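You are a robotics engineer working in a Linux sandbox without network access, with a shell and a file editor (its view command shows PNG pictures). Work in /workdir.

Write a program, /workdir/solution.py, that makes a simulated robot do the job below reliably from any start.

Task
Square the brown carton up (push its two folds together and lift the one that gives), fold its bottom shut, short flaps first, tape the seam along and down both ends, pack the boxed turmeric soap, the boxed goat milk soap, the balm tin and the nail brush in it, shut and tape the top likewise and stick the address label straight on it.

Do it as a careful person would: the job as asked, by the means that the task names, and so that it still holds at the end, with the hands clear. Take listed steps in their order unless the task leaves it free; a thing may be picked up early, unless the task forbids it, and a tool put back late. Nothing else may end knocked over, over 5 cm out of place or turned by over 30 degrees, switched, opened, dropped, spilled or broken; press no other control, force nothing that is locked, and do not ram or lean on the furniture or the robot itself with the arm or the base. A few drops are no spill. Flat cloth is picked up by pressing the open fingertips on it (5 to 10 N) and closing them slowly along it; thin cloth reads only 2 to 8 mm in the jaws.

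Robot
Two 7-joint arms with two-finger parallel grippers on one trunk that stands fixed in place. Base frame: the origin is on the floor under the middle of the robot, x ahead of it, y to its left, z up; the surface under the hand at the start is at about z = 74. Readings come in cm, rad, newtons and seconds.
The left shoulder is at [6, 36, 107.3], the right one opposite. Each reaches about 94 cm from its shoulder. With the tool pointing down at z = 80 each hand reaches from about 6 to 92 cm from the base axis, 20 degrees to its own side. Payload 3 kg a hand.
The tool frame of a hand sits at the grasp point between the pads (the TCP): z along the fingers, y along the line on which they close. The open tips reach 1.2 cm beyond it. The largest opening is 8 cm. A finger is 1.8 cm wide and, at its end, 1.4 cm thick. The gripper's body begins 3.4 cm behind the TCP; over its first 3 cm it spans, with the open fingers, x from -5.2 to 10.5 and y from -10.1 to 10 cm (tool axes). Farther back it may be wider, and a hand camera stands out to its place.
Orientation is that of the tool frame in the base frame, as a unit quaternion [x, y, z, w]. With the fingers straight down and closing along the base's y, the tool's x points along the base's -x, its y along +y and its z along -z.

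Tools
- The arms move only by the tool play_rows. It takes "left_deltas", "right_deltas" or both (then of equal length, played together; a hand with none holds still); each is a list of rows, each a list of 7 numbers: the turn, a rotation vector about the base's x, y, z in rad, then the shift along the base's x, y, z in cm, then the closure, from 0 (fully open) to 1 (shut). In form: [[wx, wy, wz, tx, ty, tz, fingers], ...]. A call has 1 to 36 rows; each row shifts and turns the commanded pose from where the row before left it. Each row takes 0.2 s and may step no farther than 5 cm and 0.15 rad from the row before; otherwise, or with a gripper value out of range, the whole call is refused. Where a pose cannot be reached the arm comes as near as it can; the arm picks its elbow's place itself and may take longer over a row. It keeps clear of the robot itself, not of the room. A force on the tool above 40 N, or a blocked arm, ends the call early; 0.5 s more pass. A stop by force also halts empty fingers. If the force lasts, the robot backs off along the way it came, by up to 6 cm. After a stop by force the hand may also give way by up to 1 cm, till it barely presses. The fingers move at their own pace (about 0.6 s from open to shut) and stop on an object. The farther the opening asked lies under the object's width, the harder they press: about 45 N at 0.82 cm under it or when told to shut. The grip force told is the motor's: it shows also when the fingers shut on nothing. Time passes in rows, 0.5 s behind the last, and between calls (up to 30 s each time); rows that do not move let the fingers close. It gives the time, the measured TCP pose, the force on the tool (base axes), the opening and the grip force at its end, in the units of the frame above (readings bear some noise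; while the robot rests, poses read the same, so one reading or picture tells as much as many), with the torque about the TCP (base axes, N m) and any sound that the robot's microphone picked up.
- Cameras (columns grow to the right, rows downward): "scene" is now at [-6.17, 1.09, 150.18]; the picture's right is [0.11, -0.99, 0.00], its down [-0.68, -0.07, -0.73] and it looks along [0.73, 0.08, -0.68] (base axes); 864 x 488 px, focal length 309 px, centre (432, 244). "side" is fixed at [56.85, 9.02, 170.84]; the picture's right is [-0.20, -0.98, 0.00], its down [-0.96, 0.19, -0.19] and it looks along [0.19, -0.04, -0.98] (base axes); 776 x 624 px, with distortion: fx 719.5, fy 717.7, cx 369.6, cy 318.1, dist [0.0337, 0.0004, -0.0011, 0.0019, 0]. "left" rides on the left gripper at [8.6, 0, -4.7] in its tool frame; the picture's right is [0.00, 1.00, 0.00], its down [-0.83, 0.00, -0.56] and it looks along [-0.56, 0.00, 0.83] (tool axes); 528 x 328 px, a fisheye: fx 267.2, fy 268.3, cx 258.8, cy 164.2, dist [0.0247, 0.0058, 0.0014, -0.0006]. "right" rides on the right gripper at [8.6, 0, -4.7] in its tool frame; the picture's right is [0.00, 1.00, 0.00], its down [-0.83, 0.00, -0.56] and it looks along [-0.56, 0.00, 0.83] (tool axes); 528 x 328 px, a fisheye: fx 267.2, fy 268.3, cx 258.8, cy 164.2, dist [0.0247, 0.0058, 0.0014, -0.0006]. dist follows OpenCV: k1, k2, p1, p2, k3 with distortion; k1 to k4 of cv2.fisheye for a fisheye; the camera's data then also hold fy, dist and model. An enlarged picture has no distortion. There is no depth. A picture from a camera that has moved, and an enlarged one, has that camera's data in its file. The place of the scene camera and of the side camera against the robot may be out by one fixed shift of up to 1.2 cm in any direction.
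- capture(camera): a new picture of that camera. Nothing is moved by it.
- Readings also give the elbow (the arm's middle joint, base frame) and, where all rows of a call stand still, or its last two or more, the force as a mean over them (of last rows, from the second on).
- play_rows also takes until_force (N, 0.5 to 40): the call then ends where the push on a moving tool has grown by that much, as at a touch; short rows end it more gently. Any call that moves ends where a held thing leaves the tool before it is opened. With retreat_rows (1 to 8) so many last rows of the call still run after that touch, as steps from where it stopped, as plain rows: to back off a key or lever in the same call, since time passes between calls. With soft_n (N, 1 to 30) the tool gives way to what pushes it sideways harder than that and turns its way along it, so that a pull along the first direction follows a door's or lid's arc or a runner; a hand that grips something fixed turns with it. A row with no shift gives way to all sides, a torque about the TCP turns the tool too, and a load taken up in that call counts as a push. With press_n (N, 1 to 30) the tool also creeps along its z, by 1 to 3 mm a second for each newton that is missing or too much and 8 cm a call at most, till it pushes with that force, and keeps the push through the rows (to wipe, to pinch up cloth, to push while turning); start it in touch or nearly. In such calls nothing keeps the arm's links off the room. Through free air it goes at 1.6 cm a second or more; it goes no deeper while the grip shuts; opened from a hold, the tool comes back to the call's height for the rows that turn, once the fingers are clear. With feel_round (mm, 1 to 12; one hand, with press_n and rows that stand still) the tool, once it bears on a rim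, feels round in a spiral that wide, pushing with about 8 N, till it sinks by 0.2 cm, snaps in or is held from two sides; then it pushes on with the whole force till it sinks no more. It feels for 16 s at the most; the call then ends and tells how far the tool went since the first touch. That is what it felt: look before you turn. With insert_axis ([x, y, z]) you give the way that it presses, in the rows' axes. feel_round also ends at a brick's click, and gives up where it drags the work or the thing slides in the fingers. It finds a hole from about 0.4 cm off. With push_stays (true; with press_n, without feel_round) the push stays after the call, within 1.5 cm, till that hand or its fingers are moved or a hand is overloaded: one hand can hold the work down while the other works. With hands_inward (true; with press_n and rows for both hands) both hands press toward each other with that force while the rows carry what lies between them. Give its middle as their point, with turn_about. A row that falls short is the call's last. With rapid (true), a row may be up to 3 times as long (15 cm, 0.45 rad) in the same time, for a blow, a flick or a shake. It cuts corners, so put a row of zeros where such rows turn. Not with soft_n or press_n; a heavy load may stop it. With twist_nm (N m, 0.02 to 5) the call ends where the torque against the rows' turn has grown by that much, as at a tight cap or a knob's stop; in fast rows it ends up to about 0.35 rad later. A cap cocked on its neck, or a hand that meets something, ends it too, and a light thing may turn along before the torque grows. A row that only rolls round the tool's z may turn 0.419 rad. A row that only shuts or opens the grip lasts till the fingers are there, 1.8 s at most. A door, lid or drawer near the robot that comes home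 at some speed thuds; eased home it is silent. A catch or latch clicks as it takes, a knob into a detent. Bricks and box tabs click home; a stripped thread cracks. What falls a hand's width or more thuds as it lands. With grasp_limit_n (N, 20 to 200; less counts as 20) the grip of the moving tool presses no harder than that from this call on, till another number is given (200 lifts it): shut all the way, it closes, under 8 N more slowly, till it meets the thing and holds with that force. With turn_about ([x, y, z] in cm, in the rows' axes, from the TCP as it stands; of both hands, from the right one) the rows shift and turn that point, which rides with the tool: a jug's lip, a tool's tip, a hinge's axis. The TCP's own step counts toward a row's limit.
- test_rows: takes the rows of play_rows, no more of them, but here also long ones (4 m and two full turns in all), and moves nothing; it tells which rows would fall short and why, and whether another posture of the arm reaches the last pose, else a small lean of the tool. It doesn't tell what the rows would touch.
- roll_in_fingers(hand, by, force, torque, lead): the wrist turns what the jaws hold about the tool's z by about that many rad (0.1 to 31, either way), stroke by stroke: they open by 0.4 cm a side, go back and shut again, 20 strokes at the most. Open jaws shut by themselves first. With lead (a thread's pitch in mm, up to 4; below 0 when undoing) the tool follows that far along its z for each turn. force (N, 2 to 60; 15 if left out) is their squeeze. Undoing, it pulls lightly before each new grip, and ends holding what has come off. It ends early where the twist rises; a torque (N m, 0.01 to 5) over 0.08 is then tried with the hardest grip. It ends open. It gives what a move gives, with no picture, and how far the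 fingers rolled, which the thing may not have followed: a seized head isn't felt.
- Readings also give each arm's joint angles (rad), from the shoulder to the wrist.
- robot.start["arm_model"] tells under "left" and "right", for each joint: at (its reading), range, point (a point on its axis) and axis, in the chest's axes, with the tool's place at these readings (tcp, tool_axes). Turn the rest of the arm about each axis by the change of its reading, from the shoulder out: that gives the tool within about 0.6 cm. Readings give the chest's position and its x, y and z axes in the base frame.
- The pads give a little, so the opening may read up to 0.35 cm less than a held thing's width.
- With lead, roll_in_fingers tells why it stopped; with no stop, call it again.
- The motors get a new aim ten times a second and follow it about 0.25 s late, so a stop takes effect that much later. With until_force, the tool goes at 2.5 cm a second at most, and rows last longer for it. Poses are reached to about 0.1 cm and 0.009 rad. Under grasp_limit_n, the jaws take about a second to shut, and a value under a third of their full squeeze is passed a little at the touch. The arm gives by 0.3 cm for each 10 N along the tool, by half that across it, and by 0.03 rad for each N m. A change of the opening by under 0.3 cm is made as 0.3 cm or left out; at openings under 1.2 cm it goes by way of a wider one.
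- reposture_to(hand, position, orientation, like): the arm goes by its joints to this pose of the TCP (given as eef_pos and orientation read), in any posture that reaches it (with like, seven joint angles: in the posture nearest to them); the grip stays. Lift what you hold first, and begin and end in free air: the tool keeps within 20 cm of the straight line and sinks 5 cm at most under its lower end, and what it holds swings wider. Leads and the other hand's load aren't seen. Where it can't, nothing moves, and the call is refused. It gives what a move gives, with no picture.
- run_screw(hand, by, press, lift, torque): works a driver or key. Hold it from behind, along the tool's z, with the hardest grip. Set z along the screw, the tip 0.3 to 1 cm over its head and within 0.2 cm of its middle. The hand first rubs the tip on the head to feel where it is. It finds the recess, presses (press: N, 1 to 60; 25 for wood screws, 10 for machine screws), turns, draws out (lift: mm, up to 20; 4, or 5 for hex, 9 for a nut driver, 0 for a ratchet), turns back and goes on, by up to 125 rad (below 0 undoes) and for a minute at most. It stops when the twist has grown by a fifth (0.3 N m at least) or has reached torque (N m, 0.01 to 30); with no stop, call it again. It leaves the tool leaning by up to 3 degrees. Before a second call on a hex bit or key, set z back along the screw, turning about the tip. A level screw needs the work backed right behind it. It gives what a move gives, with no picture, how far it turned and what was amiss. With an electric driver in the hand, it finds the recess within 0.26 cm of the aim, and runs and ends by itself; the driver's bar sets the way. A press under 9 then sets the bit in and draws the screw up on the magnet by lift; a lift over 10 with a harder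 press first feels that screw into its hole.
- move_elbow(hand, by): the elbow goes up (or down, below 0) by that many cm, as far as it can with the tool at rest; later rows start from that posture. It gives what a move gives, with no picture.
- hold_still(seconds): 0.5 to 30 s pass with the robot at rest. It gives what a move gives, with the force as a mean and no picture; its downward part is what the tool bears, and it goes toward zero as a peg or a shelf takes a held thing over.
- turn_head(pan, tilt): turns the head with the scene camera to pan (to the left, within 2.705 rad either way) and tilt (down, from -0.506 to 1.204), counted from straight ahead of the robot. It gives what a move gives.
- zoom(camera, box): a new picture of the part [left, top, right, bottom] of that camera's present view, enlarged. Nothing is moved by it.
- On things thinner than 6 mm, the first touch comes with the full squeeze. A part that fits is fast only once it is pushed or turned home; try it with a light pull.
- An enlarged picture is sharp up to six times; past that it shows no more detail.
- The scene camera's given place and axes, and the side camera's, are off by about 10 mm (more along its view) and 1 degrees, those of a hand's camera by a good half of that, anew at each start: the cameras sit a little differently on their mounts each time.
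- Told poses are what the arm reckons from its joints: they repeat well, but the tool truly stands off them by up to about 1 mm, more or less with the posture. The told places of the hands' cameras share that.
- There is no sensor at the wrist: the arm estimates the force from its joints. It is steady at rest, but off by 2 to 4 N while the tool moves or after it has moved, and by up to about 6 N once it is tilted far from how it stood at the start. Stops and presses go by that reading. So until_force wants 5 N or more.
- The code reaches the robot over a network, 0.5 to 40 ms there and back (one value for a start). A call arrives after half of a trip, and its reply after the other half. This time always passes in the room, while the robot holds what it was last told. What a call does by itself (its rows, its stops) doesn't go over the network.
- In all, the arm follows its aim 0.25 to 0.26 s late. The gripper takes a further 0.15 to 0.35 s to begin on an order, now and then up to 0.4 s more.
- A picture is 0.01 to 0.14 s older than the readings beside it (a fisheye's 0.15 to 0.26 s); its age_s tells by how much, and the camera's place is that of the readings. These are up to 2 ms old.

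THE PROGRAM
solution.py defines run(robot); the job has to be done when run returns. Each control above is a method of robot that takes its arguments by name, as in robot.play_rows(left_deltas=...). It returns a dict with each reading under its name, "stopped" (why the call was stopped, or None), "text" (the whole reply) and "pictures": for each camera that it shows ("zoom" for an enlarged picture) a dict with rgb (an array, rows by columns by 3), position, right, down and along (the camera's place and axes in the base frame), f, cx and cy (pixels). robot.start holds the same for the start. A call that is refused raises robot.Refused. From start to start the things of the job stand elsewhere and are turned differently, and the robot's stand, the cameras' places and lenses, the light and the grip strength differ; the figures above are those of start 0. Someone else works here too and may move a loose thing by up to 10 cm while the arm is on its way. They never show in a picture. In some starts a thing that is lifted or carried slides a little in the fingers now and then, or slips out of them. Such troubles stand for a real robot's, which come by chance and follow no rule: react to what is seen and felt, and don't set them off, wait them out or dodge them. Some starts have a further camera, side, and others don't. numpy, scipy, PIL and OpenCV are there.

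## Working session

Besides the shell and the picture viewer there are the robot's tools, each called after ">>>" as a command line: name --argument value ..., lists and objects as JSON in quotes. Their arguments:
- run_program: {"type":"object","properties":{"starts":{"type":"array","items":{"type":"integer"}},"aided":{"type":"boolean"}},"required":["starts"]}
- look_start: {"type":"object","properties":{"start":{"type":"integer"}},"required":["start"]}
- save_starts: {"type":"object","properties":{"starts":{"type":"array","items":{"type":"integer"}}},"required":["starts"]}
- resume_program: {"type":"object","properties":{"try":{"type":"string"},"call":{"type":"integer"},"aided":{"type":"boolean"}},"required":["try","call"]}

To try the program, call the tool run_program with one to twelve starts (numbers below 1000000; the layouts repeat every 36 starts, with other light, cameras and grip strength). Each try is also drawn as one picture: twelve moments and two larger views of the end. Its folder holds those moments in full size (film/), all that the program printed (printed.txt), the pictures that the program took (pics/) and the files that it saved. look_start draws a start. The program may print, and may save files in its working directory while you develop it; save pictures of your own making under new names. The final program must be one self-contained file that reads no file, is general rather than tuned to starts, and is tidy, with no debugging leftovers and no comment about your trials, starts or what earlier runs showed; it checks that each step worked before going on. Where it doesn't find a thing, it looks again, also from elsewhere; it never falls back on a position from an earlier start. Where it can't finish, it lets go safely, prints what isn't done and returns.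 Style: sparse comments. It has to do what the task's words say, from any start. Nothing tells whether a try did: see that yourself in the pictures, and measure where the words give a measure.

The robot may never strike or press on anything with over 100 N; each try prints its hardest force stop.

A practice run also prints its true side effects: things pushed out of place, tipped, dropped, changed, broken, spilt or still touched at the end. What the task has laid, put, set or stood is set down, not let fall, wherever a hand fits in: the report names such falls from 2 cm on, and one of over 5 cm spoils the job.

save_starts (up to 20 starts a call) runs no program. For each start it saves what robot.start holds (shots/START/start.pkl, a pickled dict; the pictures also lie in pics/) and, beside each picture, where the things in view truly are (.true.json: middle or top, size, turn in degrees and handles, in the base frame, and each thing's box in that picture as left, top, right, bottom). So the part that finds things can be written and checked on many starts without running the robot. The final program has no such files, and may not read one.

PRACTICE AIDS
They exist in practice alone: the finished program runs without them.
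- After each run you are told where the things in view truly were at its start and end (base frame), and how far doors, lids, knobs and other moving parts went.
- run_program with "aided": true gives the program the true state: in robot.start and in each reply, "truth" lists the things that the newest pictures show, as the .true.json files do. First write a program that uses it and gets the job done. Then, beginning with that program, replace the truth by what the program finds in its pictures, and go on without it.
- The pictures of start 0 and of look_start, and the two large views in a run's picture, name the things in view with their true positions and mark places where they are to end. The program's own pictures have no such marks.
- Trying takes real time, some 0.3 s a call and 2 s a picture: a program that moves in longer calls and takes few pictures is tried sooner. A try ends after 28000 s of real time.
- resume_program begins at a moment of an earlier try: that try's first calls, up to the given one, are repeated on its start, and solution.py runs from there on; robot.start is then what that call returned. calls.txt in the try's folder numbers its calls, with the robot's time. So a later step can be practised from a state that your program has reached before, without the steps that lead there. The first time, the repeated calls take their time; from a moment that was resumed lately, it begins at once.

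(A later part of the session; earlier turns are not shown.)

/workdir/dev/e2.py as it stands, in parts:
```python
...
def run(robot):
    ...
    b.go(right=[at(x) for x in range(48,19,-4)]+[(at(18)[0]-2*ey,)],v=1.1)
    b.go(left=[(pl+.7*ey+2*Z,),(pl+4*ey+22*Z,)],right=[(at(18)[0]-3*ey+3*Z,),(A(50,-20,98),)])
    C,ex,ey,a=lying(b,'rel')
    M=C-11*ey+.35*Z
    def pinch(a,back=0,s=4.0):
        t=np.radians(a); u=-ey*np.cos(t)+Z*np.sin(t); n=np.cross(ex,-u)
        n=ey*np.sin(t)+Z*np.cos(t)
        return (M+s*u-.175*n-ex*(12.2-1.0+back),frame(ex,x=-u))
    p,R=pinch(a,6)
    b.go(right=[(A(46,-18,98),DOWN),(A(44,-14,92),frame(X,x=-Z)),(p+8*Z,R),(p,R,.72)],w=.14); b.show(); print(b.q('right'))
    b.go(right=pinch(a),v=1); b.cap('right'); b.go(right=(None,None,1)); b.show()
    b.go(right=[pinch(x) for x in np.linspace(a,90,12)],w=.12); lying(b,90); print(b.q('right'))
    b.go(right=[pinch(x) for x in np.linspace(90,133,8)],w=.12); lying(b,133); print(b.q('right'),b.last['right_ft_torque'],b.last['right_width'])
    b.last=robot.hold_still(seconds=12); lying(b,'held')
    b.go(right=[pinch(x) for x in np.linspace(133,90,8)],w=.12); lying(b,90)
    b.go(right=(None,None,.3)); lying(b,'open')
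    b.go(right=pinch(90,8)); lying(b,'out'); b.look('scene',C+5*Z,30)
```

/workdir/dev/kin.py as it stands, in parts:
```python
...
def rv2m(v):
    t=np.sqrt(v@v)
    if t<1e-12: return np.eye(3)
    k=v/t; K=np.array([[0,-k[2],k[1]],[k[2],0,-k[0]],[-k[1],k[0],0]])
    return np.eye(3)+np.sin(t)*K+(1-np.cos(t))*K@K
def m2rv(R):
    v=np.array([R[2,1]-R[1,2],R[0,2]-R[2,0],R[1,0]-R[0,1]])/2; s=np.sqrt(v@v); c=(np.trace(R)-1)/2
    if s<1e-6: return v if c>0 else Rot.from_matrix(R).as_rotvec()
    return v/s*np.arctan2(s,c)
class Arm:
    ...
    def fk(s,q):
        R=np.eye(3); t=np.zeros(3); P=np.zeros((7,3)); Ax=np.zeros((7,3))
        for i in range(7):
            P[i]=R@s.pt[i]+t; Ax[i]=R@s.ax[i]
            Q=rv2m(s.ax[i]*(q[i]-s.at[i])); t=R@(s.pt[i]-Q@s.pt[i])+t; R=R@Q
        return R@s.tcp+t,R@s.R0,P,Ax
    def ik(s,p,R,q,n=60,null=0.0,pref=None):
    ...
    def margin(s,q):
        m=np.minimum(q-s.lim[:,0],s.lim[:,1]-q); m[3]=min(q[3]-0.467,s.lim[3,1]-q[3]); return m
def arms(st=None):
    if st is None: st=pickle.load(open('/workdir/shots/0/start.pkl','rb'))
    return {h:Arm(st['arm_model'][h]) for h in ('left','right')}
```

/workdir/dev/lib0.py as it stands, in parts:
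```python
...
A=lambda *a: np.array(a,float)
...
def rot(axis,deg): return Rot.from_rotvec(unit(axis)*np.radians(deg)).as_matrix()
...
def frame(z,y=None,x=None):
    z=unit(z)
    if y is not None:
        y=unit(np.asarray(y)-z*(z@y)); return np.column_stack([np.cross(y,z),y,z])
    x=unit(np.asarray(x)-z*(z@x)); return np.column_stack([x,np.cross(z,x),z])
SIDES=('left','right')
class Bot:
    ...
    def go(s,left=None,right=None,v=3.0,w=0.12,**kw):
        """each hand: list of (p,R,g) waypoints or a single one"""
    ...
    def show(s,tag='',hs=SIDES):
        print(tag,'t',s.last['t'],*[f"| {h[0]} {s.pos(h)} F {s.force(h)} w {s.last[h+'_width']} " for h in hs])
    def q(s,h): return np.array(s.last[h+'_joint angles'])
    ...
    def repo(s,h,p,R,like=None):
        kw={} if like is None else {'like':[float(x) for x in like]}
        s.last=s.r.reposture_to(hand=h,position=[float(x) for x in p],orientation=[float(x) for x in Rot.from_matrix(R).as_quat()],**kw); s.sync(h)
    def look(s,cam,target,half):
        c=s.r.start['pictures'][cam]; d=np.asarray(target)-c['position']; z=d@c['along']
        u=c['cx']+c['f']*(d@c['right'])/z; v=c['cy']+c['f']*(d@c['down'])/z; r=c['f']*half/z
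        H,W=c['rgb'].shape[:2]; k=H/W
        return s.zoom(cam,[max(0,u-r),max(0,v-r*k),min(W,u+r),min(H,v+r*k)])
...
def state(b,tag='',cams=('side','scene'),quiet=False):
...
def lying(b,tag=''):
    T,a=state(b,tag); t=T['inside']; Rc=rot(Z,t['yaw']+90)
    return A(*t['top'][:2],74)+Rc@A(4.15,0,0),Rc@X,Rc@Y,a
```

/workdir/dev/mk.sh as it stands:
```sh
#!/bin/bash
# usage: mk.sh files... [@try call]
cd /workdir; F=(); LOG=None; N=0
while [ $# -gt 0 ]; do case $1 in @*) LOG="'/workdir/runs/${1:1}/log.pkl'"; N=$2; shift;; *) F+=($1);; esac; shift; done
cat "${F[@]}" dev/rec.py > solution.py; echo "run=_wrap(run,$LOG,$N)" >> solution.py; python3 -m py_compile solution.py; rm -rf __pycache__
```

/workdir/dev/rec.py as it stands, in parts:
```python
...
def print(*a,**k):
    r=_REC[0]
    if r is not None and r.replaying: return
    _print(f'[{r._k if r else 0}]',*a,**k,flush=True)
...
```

View /workdir/runs/023_start26/film.png

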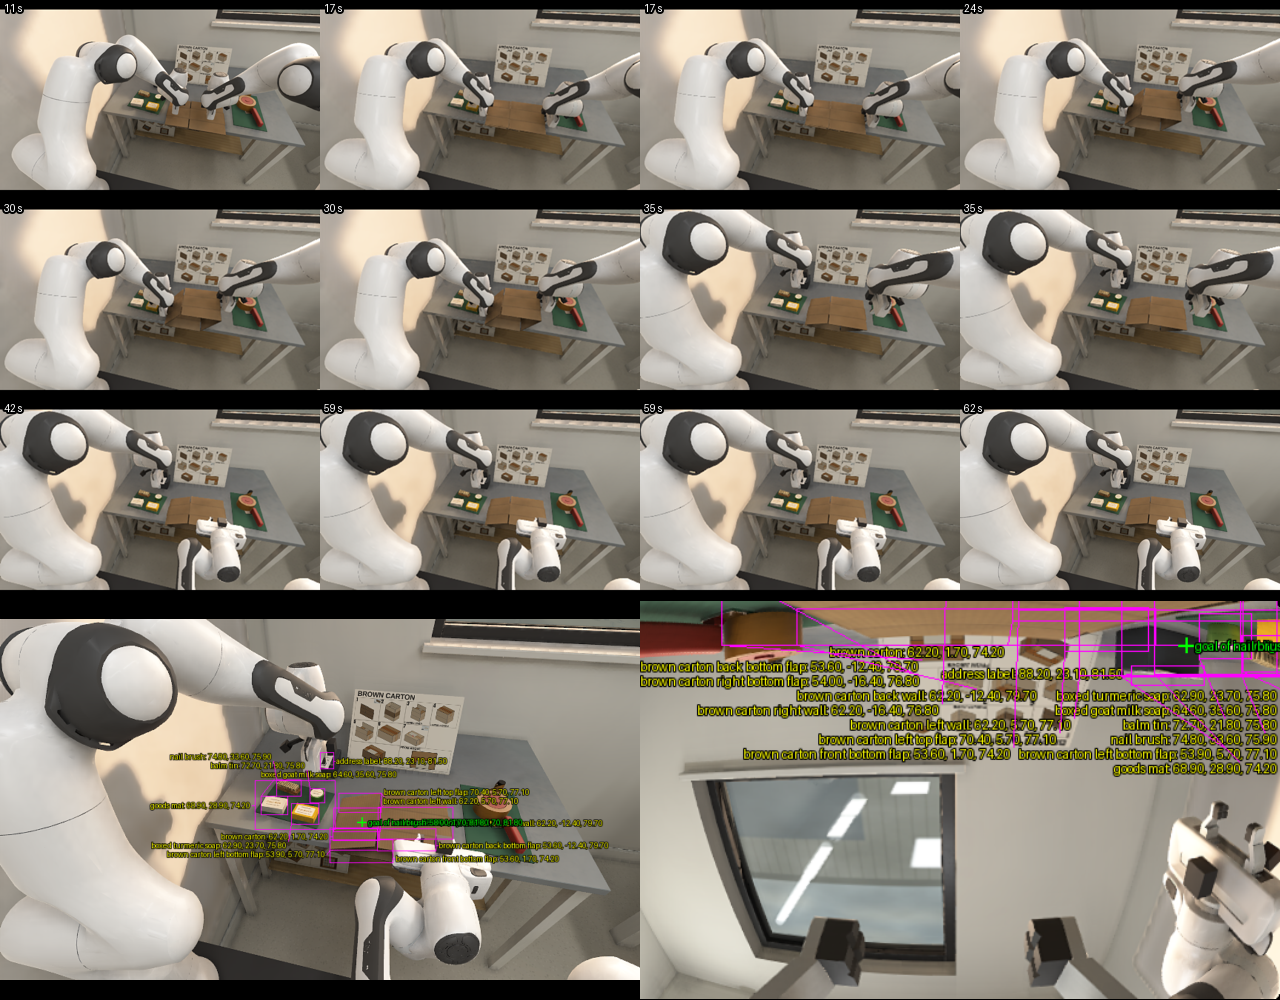

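```bash
cd /workdir; python3 - <<'E'
s=open('dev/e2.py').read()
i=s.index("    p,R=pinch(a,6)")
s=s.replace("frame(ex,x=-u))","frame(ex,x=u))")
i=s.index("    p,R=pinch(a,6)"); j=s.index("    b.go(right=pinch(a),v=1)")
s=s[:i]+'''    p,R=pinch(a,5)
    b.repo('right',p+A(0,-3,17),pinch(60)[1],like=[0.78,0.6,0.06,2.48,-2.31,1.66,0.4]); b.show(); print(b.q('right'))
    b.go(right=[(p+8*Z,R),(p,R,.7)],w=.14); b.show(); print(b.q('right'))
'''+s[j:]
open('dev/e2.py','w').write(s)
E
dev/mk.sh dev/lib0.py dev/e2.py @023_start26 21
```

```text
(no output)
```

>>> resume_program --try "023_start26" --call 21 --aided true

```text
start 26: the program ran to its end; ended at 67 s after 18 calls; force stops 0; side effects: none; picture: runs/024_start26/film.png
truly, at the start (base frame, cm): brown carton middle [68.6, -0.9, 74.2], turned -103.0 degrees; boxed turmeric soap middle [62.9, 23.7, 75.8], turned -96.0 degrees; brown carton inside top [64.5, 0.1, 81.8], turned -103.0 degrees; boxed goat milk soap middle [64.6, 35.6, 75.8], turned -91.0 degrees; balm tin middle [72.7, 21.8, 75.8], turned -98.0 degrees; nail brush middle [74.8, 33.6, 75.9], turned -104.0 degrees; address label middle [88.2, 23.1, 81.5], turned -93.0 degrees; brown carton back bottom flap middle [56.7, -13.5, 75.1], turned to 0.0 degrees (shut 90.0, open 0.0); brown carton front bottom flap middle [60.2, 1.1, 74.2], turned to 0.0 degrees (shut 90.0, open 0.0); brown carton right bottom flap middle [56.3, -17.0, 74.4], turned to -0.0 degrees (shut 90.0, open 0.0); brown carton left bottom flap middle [61.4, 4.4, 74.8], turned to 0.0 degrees (shut 90.0, open 0.0); brown carton back wall middle [65.1, -15.5, 75.1], turned to 178.0 degrees (shut 90.0, open 0.0); brown carton left wall middle [69.4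, 2.5, 74.8], turned to 2.0 degrees (shut 90.0, open 0.0); brown carton back top flap middle [73.5, -17.5, 75.1], turned to 0.0 degrees (shut 90.0, open 0.0); goods mat middle [68.9, 28.9, 74.2], turned -98.0 degrees; brown carton front top flap middle [77.0, -2.9, 74.2], turned to 0.0 degrees (shut 90.0, open 0.0)
truly, at the end (base frame, cm): brown carton middle [62.1, 1.6, 74.2], turned -90.0 degrees; boxed turmeric soap middle [62.9, 23.7, 75.8], turned -96.0 degrees; brown carton inside top [57.9, 1.6, 81.8], turned -90.0 degrees; boxed goat milk soap middle [64.6, 35.6, 75.8], turned -91.0 degrees; balm tin middle [72.7, 21.8, 75.8], turned -98.0 degrees; nail brush middle [74.8, 33.6, 75.9], turned -104.0 degrees; address label middle [88.2, 23.1, 81.5], turned -93.0 degrees; brown carton right bottom flap middle [53.9, -9.7, 81.8], turned to -0.1 degrees (shut 90.0, open 0.0); brown carton front bottom flap middle [53.5, 1.6, 74.2], turned to 0.6 degrees (shut 90.0, open 0.0); brown carton left wall middle [62.1, 12.7, 81.9], turned to 88.9 degrees (shut 90.0, open 0.0); brown carton left top flap middle [70.4, 12.7, 81.9], turned to 0.0 degrees (shut 90.0, open 0.0); brown carton back wall middle [62.1, 1.4, 89.5], turned to 91.1 degrees (shut 90.0, open 0.0); brown carton left bottom flap middle [53.9, 12.7, 81.9], turned to 0.0 degrees (shut 90.0, open 0.0); brown carton back bottom flap middle [53.5, 1.4, 89.5], turned to 0.0 degrees (shut 90.0, open 0.0); brown carton right wall middle [62.2, -9.7, 81.9], turned to 88.9 degrees (shut 90.0, open 0.0); brown carton back top flap middle [70.8, 1.4, 89.5], turned to 0.0 degrees (shut 90.0, open 0.0)
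truly, parts that move: brown carton back bottom flap turns from 90 (shut) to 0 (open) degrees: 0 at the start, 0 to 0 on the way, 0 at the end; brown carton front bottom flap turns from 90 (shut) to 0 (open) degrees: 0 at the start, 0 to 0.6 on the way, 0.6 at the end; brown carton right bottom flap turns from 90 (shut) to 0 (open) degrees: -0 at the start, -0.3 to -0 on the way, -0.1 at the end; brown carton left bottom flap turns from 90 (shut) to 0 (open) degrees: 0 at the start, 0 to 0 on the way, 0 at the end; brown carton back wall turns from 90 (shut) to 0 (open) degrees: 178 at the start, 47 to 178 on the way, 91.1 at the end; brown carton left wall turns from 90 (shut) to 0 (open) degrees: 2 at the start, 2 to 133 on the way, 88.9 at the end; brown carton back top flap turns from 90 (shut) to 0 (open) degrees: 0 at the start, 0 to 0 on the way, 0 at the end; brown carton front top flap turns from 90 (shut) to 0 (open) degrees: 0 at the start, 0 to 0.2 on the way, 0.2 at the end
[21] rel th 20.1 kB0 kT0 fT0 lB0 lT0 rT0 | in [58.0, 1.7, 81.8] -90.0 | c [62.2, 1.7, 74.2] -90.0 0 Fl [-0.1  2.4 -1. ] Fr [-2.2  1.1 -0.2]
[22]  t 39.7 | l [62.34 17.87 97.43] F [-0.7  0.9 -2.3] w 4.84  | r [ 45.96 -16.08  92.55] F [-4.2  4.   1.4] w 4.78 
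[22] [ 0.94  0.12 -0.16  2.84 -2.36  1.43  0.41]
[23]  t 41.8 | l [62.32 17.86 97.44] F [-1.7  2.4 -2.2] w 4.84  | r [ 45.93 -13.16  75.52] F [-3.9  3.3  2.9] w 2.38 
[23] [ 0.95  0.8  -0.04  2.49 -2.21  1.64  1.36]
[26]  t 44.4 | l [62.34 17.86 97.43] F [-0.7  2.4 -1.6] w 4.84  | r [ 50.93 -13.17  75.6 ] F [-5.   2.   1.6] w 0.33 
[28] 90 th 89.1 kB0 fB0 lB0 lT0 rB-0 rT0 | in [57.9, 1.7, 81.9] -90.0 | c [62.2, 1.7, 74.2] -90.0 0 Fl [-0.6  3.8 -1.1] Fr [-3.5  2.7  3.1]
[28] [ 1.13  0.76 -0.25  2.38 -2.2   1.43  0.1 ]
[30] 133 th 132.9 kB0 kT0 fB1 lB0 lT0 rB-0 | in [57.9, 1.6, 81.9] -90.0 | c [62.2, 1.6, 74.2] -90.0 1 Fl [-0.1  4.2 -1.6] Fr [-4.3  2.7  3.1]
[30] [ 1.23  0.82 -0.31  2.31 -2.14  1.37 -0.67] [0.12, 0.09, -0.46] 0.33
[32] held th 133.0 kB0 kT0 fB1 lB0 lT0 rB-0 | in [57.9, 1.6, 81.9] -90.0 | c [62.2, 1.6, 74.2] -90.0 0 Fl [-0.2  4.2 -1.5] Fr [-4.3  2.9  3.1]
[34] 90 th 89.8 kB0 fB1 lB0 lT0 rB-0 rT0 | in [57.9, 1.6, 81.9] -90.0 | c [62.1, 1.6, 74.2] -90.0 0 Fl [ 0.   4.3 -1.6] Fr [-3.8  3.2  5. ]
[36] open th 88.9 kB0 fB1 lB0 lT0 rB-0 rT0 | in [57.9, 1.6, 81.8] -90.0 | c [62.1, 1.6, 74.2] -90.0 0 Fl [-0.1  4.1 -1.5] Fr [-4.1  2.7  1.1]
[38] out th 88.9 kB0 kT0 fB1 lB0 lT0 rB-0 | in [57.9, 1.6, 81.8] -90.0 | c [62.1, 1.6, 74.2] -90.0 0 Fl [-0.1  3.2  0. ] Fr [-3.3  3.1  1.6]
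```

```bash
cd /workdir; cat >> dev/kin.py <<'E'
def follow(arm,q,poses,null=0.15,step=6):
    """walks poses [(p,R)], gives list of (q,err)"""
    out=[]; p0,R0=arm.fk(q)[:2]
    for p,R in [x[:2] for x in poses]:
        rv=m2rv(R@R0.T); n=int(max(np.linalg.norm(p-p0)/step,np.linalg.norm(rv)/0.25))+1; worst=0; mm=9
        for k in range(1,n+1):
            q,e=arm.ik(p0+(p-p0)*k/n,rv2m(rv*k/n)@R0,q,n=20,null=null); worst=max(worst,e); mm=min(mm,arm.margin(q).min())
        out.append((q,worst,mm)); p0,R0=p,R
    return out
def report(arm,q,poses,tag=''):
    o=follow(arm,q,poses)
    for i,(q,e,m) in enumerate(o):
        P=arm.fk(q)[2]; print(tag,i,q.round(2),'err %.1f marg %.2f'%(e,m),'elb',P[3].round(0),'wr',P[5].round(0))
    return o[-1][0]
E
cat > dev/t.py <<'E'
import sys; sys.path.insert(0,'dev')
from kin import *; from lib0 import *
Ar=arms()
def clasp(G,a,pitch,half,gam=45):
    f=np.cross(a,Z); t,g=np.radians([pitch,gam]); w=-Z*np.cos(t)+f*np.sin(t); o={}
    for h,s in (('left',1),('right',-1)):
        R=frame(-s*a*np.cos(g)+w*np.sin(g),x=s*a*np.sin(g)+w*np.cos(g)); o[h]=(G+s*a*half-R@A(-.9,0,1.2),R)
    return o
for h,q in (('left',[-0.017,0.747,0.127,1.857,-0.168,0.545,-1.351]),('right',[0.225,0.22,0.072,1.963,-0.272,1.108,-0.923])):
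    report(Ar[h],np.array(q),[clasp(A(x,y,z),Y,p,7.85)[h] for p,x,y,z in ((0,62,-8,95),(60,62,-8,85),(15,64,-5,92),(-30,66,-3,86),(-45,66,-3,81))],h)
E
python3 dev/t.py
```

```text
left 0 [-0.38  0.58  0.91  2.01  0.6   0.5  -1.69] err 0.0 marg 1.02 elb [ 28.  38. 131.] wr [ 53.  15. 111.]
left 1 [-0.48  1.33  1.03  2.19 -0.19 -0.58 -2.29] err 9.7 marg 0.00 elb [ 37.  44. 111.] wr [42. 12. 89.]
left 2 [-0.58  0.8   1.08  2.12  0.22  0.16 -1.71] err 0.3 marg 0.00 elb [ 31.  44. 126.] wr [ 52.  18. 105.]
left 3 [-0.32  0.95  0.74  1.59  0.36  1.03 -1.34] err 0.0 marg 0.78 elb [ 36.  40. 121.] wr [ 65.  22. 102.]
left 4 [-0.17  1.12  0.57  1.32  0.45  1.29 -1.24] err 0.0 marg 0.61 elb [ 38.  37. 115.] wr [69. 23. 96.]
right 0 [-0.12  0.29  0.29  2.11  0.97  0.89 -2.11] err 0.0 marg 0.91 elb [ 23. -36. 135.] wr [ 54. -29. 113.]
right 1 [ 1.08  0.66 -0.87  2.35  2.47  1.22 -3.65] err 1.7 marg 0.00 elb [ 23. -18. 129.] wr [ 47. -27.  99.]
right 2 [ 1.17  0.62 -1.05  2.1   1.66  1.14 -2.53] err 0.0 marg 0.32 elb [ 21. -19. 131.] wr [ 54. -24. 110.]
right 3 [ 0.65  0.89 -0.66  1.56  1.3   1.6  -1.79] err 0.0 marg 0.84 elb [ 32. -23. 122.] wr [ 67. -26. 104.]
right 4 [ 0.45  1.06 -0.47  1.31  1.22  1.73 -1.58] err 0.0 marg 0.67 elb [ 36. -26. 116.] wr [ 70. -27.  98.]
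```

```bash
cd /workdir; python3 - <<'E'
s=open('dev/t.py').read()
s=s[:s.index("for h,q in")]+'''
for h,q in (('left',[-0.017,0.747,0.127,1.857,-0.168,0.545,-1.351]),('right',[0.225,0.22,0.072,1.963,-0.272,1.108,-0.923])):
  for y0 in (-8,-3):
    report(Ar[h],np.array(q),[clasp(A(x,y,z),Y,p,7.85)[h] for p,x,y,z in ((0,62,y0,95),(25,62,y0,85),(-20,64,-3,92),(-65,65,-3,86),(-65,70,-3,86),(25,65,-3,81))],h)
'''
open('dev/t.py','w').write(s)
E
python3 dev/t.py
```

```text
left 0 [-0.38  0.58  0.91  2.01  0.6   0.5  -1.69] err 0.0 marg 1.02 elb [ 28.  38. 131.] wr [ 53.  15. 111.]
left 1 [-0.46  1.01  1.08  2.12  0.57 -0.19 -2.25] err 0.0 marg 0.39 elb [ 35.  42. 121.] wr [48. 12. 99.]
left 2 [-0.26  0.65  0.65  1.8   0.6   0.93 -1.54] err 0.0 marg 0.70 elb [ 31.  38. 128.] wr [ 61.  21. 109.]
left 3 [-0.08  1.15  0.45  1.14  0.64  1.65 -0.99] err 0.0 marg 0.58 elb [ 38.  35. 114.] wr [72. 24. 98.]
left 4 [-0.04  1.48  0.66  0.57  0.41  1.83 -0.8 ] err 0.8 marg 0.10 elb [ 38.  32. 104.] wr [76. 25. 96.]
left 5 [-0.5   1.08  1.04  2.02  0.77 -0.1  -2.56] err 0.0 marg 0.48 elb [ 36.  44. 119.] wr [52. 16. 97.]
left 0 [-0.49  0.53  0.93  2.07  0.64  0.56 -1.78] err 0.0 marg 0.97 elb [ 27.  40. 132.] wr [ 53.  20. 111.]
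left 1 [-0.6   1.    1.13  2.18  0.66 -0.15 -2.4 ] err 0.0 marg 0.43 elb [ 34.  46. 121.] wr [ 48.  16. 100.]
left 2 [-0.26  0.65  0.63  1.8   0.6   0.94 -1.54] err 0.0 marg 0.75 elb [ 31.  37. 128.] wr [ 61.  21. 109.]
left 3 [-0.08  1.14  0.44  1.14  0.64  1.65 -1.  ] err 0.0 marg 0.58 elb [ 38.  35. 114.] wr [72. 24. 98.]
left 4 [-0.04  1.48  0.66  0.57  0.41  1.83 -0.8 ] err 0.8 marg 0.10 elb [ 38.  32. 104.] wr [76. 25. 96.]
left 5 [-0.5   1.08  1.04  2.02  0.78 -0.1  -2.57] err 0.0 marg 0.48 elb [ 36.  44. 119.] wr [52. 16. 97.]
right 0 [-0.12  0.29  0.29  2.11  0.97  0.89 -2.11] err 0.0 marg 0.91 elb [ 23. -36. 135.] wr [ 54. -29. 113.]
right 1 [-0.22  0.48  0.46  2.18  1.56  0.51 -3.02] err 0.0 marg 0.63 elb [ 27. -37. 132.] wr [ 52. -26. 104.]
right 2 [-0.12  0.54  0.35  1.83  0.76  1.08 -1.7 ] err 0.0 marg 0.89 elb [ 29. -36. 130.] wr [ 61. -26. 110.]
right 3 [-0.07  1.08  0.28  1.18  0.72  1.75 -1.09] err 0.0 marg 0.65 elb [ 38. -36. 115.] wr [ 73. -30.  98.]
right 4 [-0.01  1.48  0.34  0.47  0.69  1.98 -0.87] err 0.0 marg 0.00 elb [ 38. -34. 103.] wr [ 77. -31.  97.]
right 5 [-0.24  0.72  0.6   1.99  1.52  0.34 -3.04] err 0.0 marg 0.57 elb [ 32. -38. 127.] wr [ 55. -21. 100.]
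right 0 [-0.08  0.32  0.35  2.08  0.98  0.81 -2.05] err 0.0 marg 0.94 elb [ 23. -35. 135.] wr [ 54. -24. 113.]
right 1 [-0.17  0.52  0.53  2.13  1.61  0.42 -3.02] err 0.0 marg 0.62 elb [ 28. -36. 131.] wr [ 52. -21. 104.]
right 2 [-0.13  0.55  0.36  1.83  0.76  1.08 -1.7 ] err 0.0 marg 0.92 elb [ 29. -36. 130.] wr [ 61. -26. 110.]
right 3 [-0.08  1.08  0.28  1.18  0.72  1.74 -1.09] err 0.0 marg 0.65 elb [ 38. -36. 115.] wr [ 73. -30.  98.]
right 4 [-0.02  1.48  0.34  0.47  0.68  1.98 -0.87] err 0.0 marg 0.00 elb [ 38. -34. 103.] wr [ 77. -31.  97.]
right 5 [-0.25  0.72  0.61  1.99  1.52  0.33 -3.04] err 0.0 marg 0.57 elb [ 32. -38. 127.] wr [ 55. -21. 100.]
```

```bash
cd /workdir; python3 - <<'E'
s=open('dev/e2.py').read()
i=s.index("    b.go(right=[pinch(x) for x in np.linspace(133,90,8)]")
s=s[:i]+'''    sh=lambda x,dy:(pinch(x)[0]+dy*ey,pinch(x)[1])
    b.go(right=[pinch(x) for x in np.linspace(133,90,8)]+[sh(x,(90-x)/90*8) for x in np.linspace(84,0,14)],w=.1); state(b,'rolled'); print(b.q('right'))
    b.go(right=(None,None,.6))
    p,R=sh(0,8); b.go(right=[(p-5*ex,),(p-6*ex+A(0,-10,14),)]); T,_=state(b,'out')
    G=M+8*ey-7.5*ey+11*Z; print(G,{k:t.get('centre') for k,t in T.items() if 'flap' not in k})
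    o=clasp(G+8*Z,Y,25,7.85+6)
    b.go(right=[(A(50,-26,98),frame(A(.7,.5,-.5),x=A(.3,-.7,-.3))),o['right']+(.45,)],left=[o['left']+(.45,)]); print(b.q('left'),b.q('right'))
    b.go(**clasp(G,Y,25,7.85+1.5)); b.go(**clasp(G,Y,25,7.85-.35),v=.4); b.show('clasped')
    G1=A(65,-4,74+12.3); a1=rot(Z,-15)@Y
    W=[clasp(G+3*Z,Y,25,7.5)]+[clasp(G+(G1-G)*t+Z*(3+4*np.sin(np.pi*t)),rot(Z,-15*t)@Y,25-90*t,7.5) for t in np.linspace(.1,1,10)]+[clasp(G1+.6*Z,a1,-65,7.5)]
    b.go(**{h:[w[h] for w in W] for h in SIDES},v=2,w=.1); b.show('turned'); print(b.q('left'),b.q('right'))
    b.go(**clasp(G1,a1,-65,7.5),v=.3); b.show()
    b.go(**clasp(G1,a1,-65,10),v=.6)
    T,_=state(b,'down'); print({k:t.get('centre') for k,t in T.items()})
    b.look('scene',G1,30)
def clasp(G,a,pitch,half,gam=45):
    f=np.cross(a,Z); t,g=np.radians([pitch,gam]); w=-Z*np.cos(t)+f*np.sin(t); o={}
    for h,s in (('left',1),('right',-1)):
        R=frame(-s*a*np.cos(g)+w*np.sin(g),x=s*a*np.sin(g)+w*np.cos(g)); o[h]=(G+s*a*half-R@A(-.9,0,1.2),R)
    return o
'''
open('dev/e2.py','w').write(s)
E
dev/mk.sh dev/lib0.py dev/e2.py @024_start26 32
```

```text
(no output)
```

>>> resume_program --try "024_start26" --call 32 --aided true

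```text
start 26: the program ran to its end; ended at 83 s after 14 calls; force stops 0; side effects: none; picture: runs/025_start26/film.png
truly, at the start (base frame, cm): brown carton middle [68.6, -0.9, 74.2], turned -103.0 degrees; boxed turmeric soap middle [62.9, 23.7, 75.8], turned -96.0 degrees; brown carton inside top [64.5, 0.1, 81.8], turned -103.0 degrees; boxed goat milk soap middle [64.6, 35.6, 75.8], turned -91.0 degrees; balm tin middle [72.7, 21.8, 75.8], turned -98.0 degrees; nail brush middle [74.8, 33.6, 75.9], turned -104.0 degrees; address label middle [88.2, 23.1, 81.5], turned -93.0 degrees; brown carton back bottom flap middle [56.7, -13.5, 75.1], turned to 0.0 degrees (shut 90.0, open 0.0); brown carton front bottom flap middle [60.2, 1.1, 74.2], turned to 0.0 degrees (shut 90.0, open 0.0); brown carton right bottom flap middle [56.3, -17.0, 74.4], turned to -0.0 degrees (shut 90.0, open 0.0); brown carton left bottom flap middle [61.4, 4.4, 74.8], turned to 0.0 degrees (shut 90.0, open 0.0); brown carton back wall middle [65.1, -15.5, 75.1], turned to 178.0 degrees (shut 90.0, open 0.0); brown carton left wall middle [69.4, 2.5, 74.8], turned to 2.0 degrees (shut 90.0, open 0.0); brown carton back top flap middle [73.5, -17.5, 75.1], turned to 0.0 degrees (shut 90.0, open 0.0); goods mat middle [68.9, 28.9, 74.2], turned -98.0 degrees; brown carton front top flap middle [77.0, -2.9, 74.2], turned to 0.0 degrees (shut 90.0, open 0.0)
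truly, at the end (base frame, cm): brown carton middle [62.1, 8.3, 74.4], turned -97.0 degrees; boxed turmeric soap middle [63.7, 25.4, 75.8], turned -91.0 degrees; brown carton inside top [57.9, 8.6, 82.1], turned -97.0 degrees; boxed goat milk soap middle [64.5, 37.3, 75.8], turned -86.0 degrees; balm tin middle [73.7, 24.1, 75.8], turned -94.0 degrees; nail brush middle [74.9, 36.1, 75.9], turned -100.0 degrees; address label middle [88.2, 23.1, 81.5], turned -93.0 degrees; brown carton left wall middle [62.7, 12.7, 78.6], turned to 29.3 degrees (shut 90.0, open 0.0); brown carton left top flap middle [70.8, 11.7, 78.6], turned to 0.0 degrees (shut 90.0, open 0.0); brown carton left bottom flap middle [54.5, 13.7, 78.6], turned to 0.0 degrees (shut 90.0, open 0.0); brown carton back wall middle [60.4, -4.9, 81.8], turned to 150.7 degrees (shut 90.0, open 0.0); brown carton right bottom flap middle [51.7, -8.3, 77.6], turned to -1.6 degrees (shut 90.0, open 0.0); brown carton back bottom flap middle [51.9, -3.8, 81.9], turned to -1.2 degrees (shut 90.0, open 0.0); brown carton back top flap middle [69.0, -6.0, 81.8], turned to 0.0 degrees (shut 90.0, open 0.0); brown carton front top flap middle [70.7, 7.2, 74.4], turned to 0.4 degrees (shut 90.0, open 0.0); brown carton front bottom flap middle [53.5, 9.4, 74.5], turned to 0.6 degrees (shut 90.0, open 0.0)
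truly, parts that move: brown carton back bottom flap turns from 90 (shut) to 0 (open) degrees: 0 at the start, -1.3 to 0 on the way, -1.2 at the end; brown carton front bottom flap turns from 90 (shut) to 0 (open) degrees: 0 at the start, 0 to 0.6 on the way, 0.6 at the end; brown carton right bottom flap turns from 90 (shut) to 0 (open) degrees: -0 at the start, -1.6 to -0 on the way, -1.6 at the end; brown carton left bottom flap turns from 90 (shut) to 0 (open) degrees: 0 at the start, 0 to 0 on the way, 0 at the end; brown carton back wall turns from 90 (shut) to 0 (open) degrees: 178 at the start, 47 to 178 on the way, 150.7 at the end; brown carton left wall turns from 90 (shut) to 0 (open) degrees: 2 at the start, 2 to 133 on the way, 29.3 at the end; brown carton back top flap turns from 90 (shut) to 0 (open) degrees: 0 at the start, 0 to 0 on the way, 0 at the end; brown carton front top flap turns from 90 (shut) to 0 (open) degrees: 0 at the start, 0 to 0.4 on the way, 0.4 at the end
 lB0 rB-0 rT0 | in [58.6, 6.9, 84.5] -93.0 | c [62.9, 8.7, 77.1] -93.0 15 Fl [-0.1  4.2 -1.6] Fr [-3.6  2.7  3.1]
[35] [ 0.89  0.88  0.01  2.24 -2.24  1.56  1.55]
[38] out th 29.3 kB-1 fB1 lB0 lT0 rB-2 rT0 | in [57.9, 8.6, 82.1] -97.0 | c [62.1, 8.3, 74.4] -97.0 1 Fl [-0.1  1.7 -1. ] Fr [-3.8  4.7  2.3]
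[38] [62.15 -8.8  85.35] {'': [62.1, 8.3, 74.4], 'inside': None, 'right wall': [59.9, -9.3, 77.7], 'left wall': [62.7, 12.7, 78.6], 'back wall': [60.4, -4.9, 81.8]}
[39]    >> right hand out of reach, approached as far as the arm can: row 4 (row 4: joint 5 at its end (1 is at the shoulder); short by 2.2 cm and 0.122 rad)
[39] [-0.38  0.33  0.79  2.21  0.53  0.35 -1.81] [ 0.68 -0.07 -0.23  2.88 -2.86  1.01  1.59]
[40]    >> right hand out of reach, approached as far as the arm can: row 1 (row 1: joint 5 at its end (1 is at the shoulder); short by 1.8 cm and 0.105 rad)
[41]    >> right hand out of reach, approached as far as the arm can: row 1 (row 1: joint 5 at its end (1 is at the shoulder); short by 0.3 cm and 0.017 rad)
[41] clasped t 79.0 | l [62.27 10.09 93.98] F [-2.1 -1.1  2.2] w 4.43  | r [ 47.04 -19.7   92.1 ] F [-4.4  1.7  1. ] w 4.43 
[42]    >> right hand out of reach, approached as far as the arm can: row 1 (row 1: joint 5 at its end (1 is at the shoulder); short by 1.3 cm and 0.087 rad)
[42] turned t 79.7 | l [62.22  9.19 93.48] F [-0.9  1.2 -0.7] w 4.43  | r [ 47.1  -19.71  92.14] F [-3.8  2.7  0.8] w 4.43 
[42] [-0.39  0.42  0.84  2.21  0.57  0.25 -1.88] [ 0.46 -0.07 -0.01  2.87 -2.86  0.99  1.6 ]
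[43]    >> right hand out of reach, approached as far as the arm can: row 3 (row 3: joint 5 at its end (1 is at the shoulder); short by 0.3 cm and 0.035 rad)
[43]  t 81.7 | l [62.45  8.97 93.13] F [-2.6 -0.3  0.3] w 4.43  | r [ 47.53 -19.41  91.96] F [-2.2  3.4  1.2] w 4.43 
[44]    >> right hand out of reach, approached as far as the arm can: row 1 (row 1: joint 5 at its end (1 is at the shoulder); short by 0.5 cm and 0.07 rad)
[45] down th 29.3 kB-1 kT0 fB1 fT0 lB0 lT0 rB-2 | in [57.9, 8.6, 82.1] -97.0 | c [62.1, 8.3, 74.4] -97.0 1 Fl [-1.8  0.8 -0.6] Fr [-3.4  3.2  2. ]
[45] {'': [62.1, 8.3, 74.4], 'inside': None, 'left wall': [62.7, 12.7, 78.6], 'left top flap': [70.8, 11.7, 78.6], 'left bottom flap': [54.5, 13.7, 78.6], 'back wall': [60.4, -4.9, 81.8], 'right bottom flap': [51.7, -8.3, 77.6], 'back bottom flap': [51.9, -3.8, 81.9], 'back top flap': [69.0, -6.0, 81.8], 'front top flap': [70.7, 7.2, 74.4], 'front bottom flap': [53.5, 9.4, 74.5]}
```

```bash
cd /workdir; python3 - <<'E'
s=open('dev/e2.py').read()
i=s.index("    b.go(right=[pinch(x) for x in np.linspace(133,90,8)]+")
j=s.index("def clasp")
s=s[:i]+'''    b.go(right=[pinch(x) for x in np.linspace(133,90,8)]+[sh(90,-3)],w=.1,v=1); state(b,'back')
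    b.go(right=(None,None,.6))
    p,R=sh(90,-3); b.go(right=[(p-5*ex,),(p-5*ex+A(0,-10,16),)]); C,ex,ey,a=lying(b,'out')
    G=C+(7.85+1.5)*Z; hw=11.35
    o=clasp(G+12*Z,Y,25,hw+5)
    b.repo('right',*o['right'],like=[-0.2,0.48,0.46,2.18,1.56,0.51,-3.02])
    b.go(right=o['right']+(.45,),left=o['left']+(.45,)); print(b.q('left'),b.q('right'))
    b.go(**clasp(G,Y,25,hw+1.5)); b.go(**clasp(G,Y,25,hw-.35),v=.4); b.show('clasped')
    G1=A(65,-3,74+12.3); a1=rot(Z,-10)@Y; k=hw-.35
    W=[clasp(G+3*Z,Y,25,k)]+[clasp(G+(G1-G)*t+Z*(3+3*np.sin(np.pi*t)),rot(Z,-10*t)@Y,25-90*t,k) for t in np.linspace(.1,1,10)]+[clasp(G1+.8*Z,a1,-65,k)]
    b.go(**{h:[w[h] for w in W] for h in SIDES},v=2,w=.1); b.show('turned'); print(b.q('left'),b.q('right')); state(b)
    b.go(**clasp(G1,a1,-65,k),v=.3); b.show()
    b.go(**clasp(G1,a1,-65,hw+2),v=.6)
    T,_=state(b,'down'); print({k:t.get('centre') for k,t in T.items()})
    b.look('scene',G1,30)
'''+s[j:]
open('dev/e2.py','w').write(s)
E
dev/mk.sh dev/lib0.py dev/e2.py @024_start26 32
```

```text
(no output)
```

>>> resume_program --try "024_start26" --call 32 --aided true

```text
start 26: the program crashed; ended at 70 s after 5 calls; force stops 0; side effects: none; picture: runs/026_start26/film.png
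truly, at the start (base frame, cm): brown carton middle [68.6, -0.9, 74.2], turned -103.0 degrees; boxed turmeric soap middle [62.9, 23.7, 75.8], turned -96.0 degrees; brown carton inside top [64.5, 0.1, 81.8], turned -103.0 degrees; boxed goat milk soap middle [64.6, 35.6, 75.8], turned -91.0 degrees; balm tin middle [72.7, 21.8, 75.8], turned -98.0 degrees; nail brush middle [74.8, 33.6, 75.9], turned -104.0 degrees; address label middle [88.2, 23.1, 81.5], turned -93.0 degrees; brown carton back bottom flap middle [56.7, -13.5, 75.1], turned to 0.0 degrees (shut 90.0, open 0.0); brown carton front bottom flap middle [60.2, 1.1, 74.2], turned to 0.0 degrees (shut 90.0, open 0.0); brown carton right bottom flap middle [56.3, -17.0, 74.4], turned to -0.0 degrees (shut 90.0, open 0.0); brown carton left bottom flap middle [61.4, 4.4, 74.8], turned to 0.0 degrees (shut 90.0, open 0.0); brown carton back wall middle [65.1, -15.5, 75.1], turned to 178.0 degrees (shut 90.0, open 0.0); brown carton left wall middle [69.4, 2.5, 74.8], turned to 2.0 degrees (shut 90.0, open 0.0); brown carton back top flap middle [73.5, -17.5, 75.1], turned to 0.0 degrees (shut 90.0, open 0.0); goods mat middle [68.9, 28.9, 74.2], turned -98.0 degrees; brown carton front top flap middle [77.0, -2.9, 74.2], turned to 0.0 degrees (shut 90.0, open 0.0)
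truly, at the end (base frame, cm): brown carton middle [62.1, -1.3, 74.2], turned -90.0 degrees; boxed turmeric soap middle [62.9, 23.7, 75.8], turned -96.0 degrees; boxed goat milk soap middle [64.6, 35.6, 75.8], turned -91.0 degrees; balm tin middle [72.7, 21.8, 75.8], turned -98.0 degrees; nail brush middle [74.8, 33.6, 75.9], turned -104.0 degrees; address label middle [88.2, 23.1, 81.5], turned -93.0 degrees; brown carton left wall middle [62.0, 9.8, 81.9], turned to 88.9 degrees (shut 90.0, open 0.0); brown carton right bottom flap middle [53.9, -12.6, 81.8], turned to 0.3 degrees (shut 90.0, open 0.0); brown carton left top flap middle [70.3, 9.8, 81.9], turned to 0.0 degrees (shut 90.0, open 0.0); brown carton left bottom flap middle [53.8, 9.7, 81.9], turned to 0.0 degrees (shut 90.0, open 0.0); brown carton back wall middle [62.1, -1.5, 89.5], turned to 91.1 degrees (shut 90.0, open 0.0); brown carton back top flap middle [70.7, -1.5, 89.5], turned to 0.0 degrees (shut 90.0, open 0.0); brown carton back bottom flap middle [53.5, -1.6, 89.5], turned to 0.0 degrees (shut 90.0, open 0.0); brown carton right wall middle [62.2, -12.6, 81.9], turned to 88.9 degrees (shut 90.0, open 0.0); goods mat middle [68.9, 28.9, 74.2], turned -98.0 degrees; brown carton right top flap middle [70.4, -12.5, 81.8], turned to 0.1 degrees (shut 90.0, open 0.0)
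truly, parts that move: brown carton back bottom flap turns from 90 (shut) to 0 (open) degrees: 0 at the start, 0 to 0 on the way, 0 at the end; brown carton front bottom flap turns from 90 (shut) to 0 (open) degrees: 0 at the start, 0 to 0.6 on the way, 0.6 at the end; brown carton right bottom flap turns from 90 (shut) to 0 (open) degrees: -0 at the start, -0.1 to 0.3 on the way, 0.3 at the end; brown carton left bottom flap turns from 90 (shut) to 0 (open) degrees: 0 at the start, 0 to 0 on the way, 0 at the end; brown carton back wall turns from 90 (shut) to 0 (open) degrees: 178 at the start, 47 to 178 on the way, 91.1 at the end; brown carton left wall turns from 90 (shut) to 0 (open) degrees: 2 at the start, 2 to 133 on the way, 88.9 at the end; brown carton back top flap turns from 90 (shut) to 0 (open) degrees: 0 at the start, 0 to 0 on the way, 0 at the end; brown carton front top flap turns from 90 (shut) to 0 (open) degrees: 0 at the start, 0 to 0 on the way, 0 at the end
[32] held th 133.0 kB0 kT0 fB1 lB0 lT0 rB-0 | in [57.9, 1.6, 81.9] -90.0 | c [62.2, 1.6, 74.2] -90.0 0 Fl [-0.2  4.2 -1.5] Fr [-4.3  2.9  3.1]
[34] back th 90.2 kB0 kT0 fB1 lB0 lT0 rB0 rT0 | in None None | c [62.1, -1.3, 74.2] -90.0 0 Fl [ 0.   4.2 -1.6] Fr [-4.4  2.7  1.8]
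[37] out th 88.9 kB0 kT0 lB0 lT0 rB0 rT0 | in None None | c [62.1, -1.3, 74.2] -90.0 0 Fl [-0.3  2.5  0.5] Fr [-5.1  1.2  3.3]
Traceback (most recent call last):
  File "solution.py", line 223, in run
    _REC[0]=_Rec(robot,log,n); fn(_REC[0])
                               ~~^^^^^^^^^
  File "solution.py", line 161, in run
    p,R=sh(90,-3); b.go(right=[(p-5*ex,),(p-5*ex+A(0,-10,16),)]); C,ex,ey,a=lying(b,'out')
                                                                            ~~~~~^^^^^^^^^
  File "solution.py", line 111, in lying
    T,a=state(b,tag); t=T['inside']; Rc=rot(Z,t['yaw']+90)
                        ~^^^^^^^^^^
KeyError: 'inside'
```

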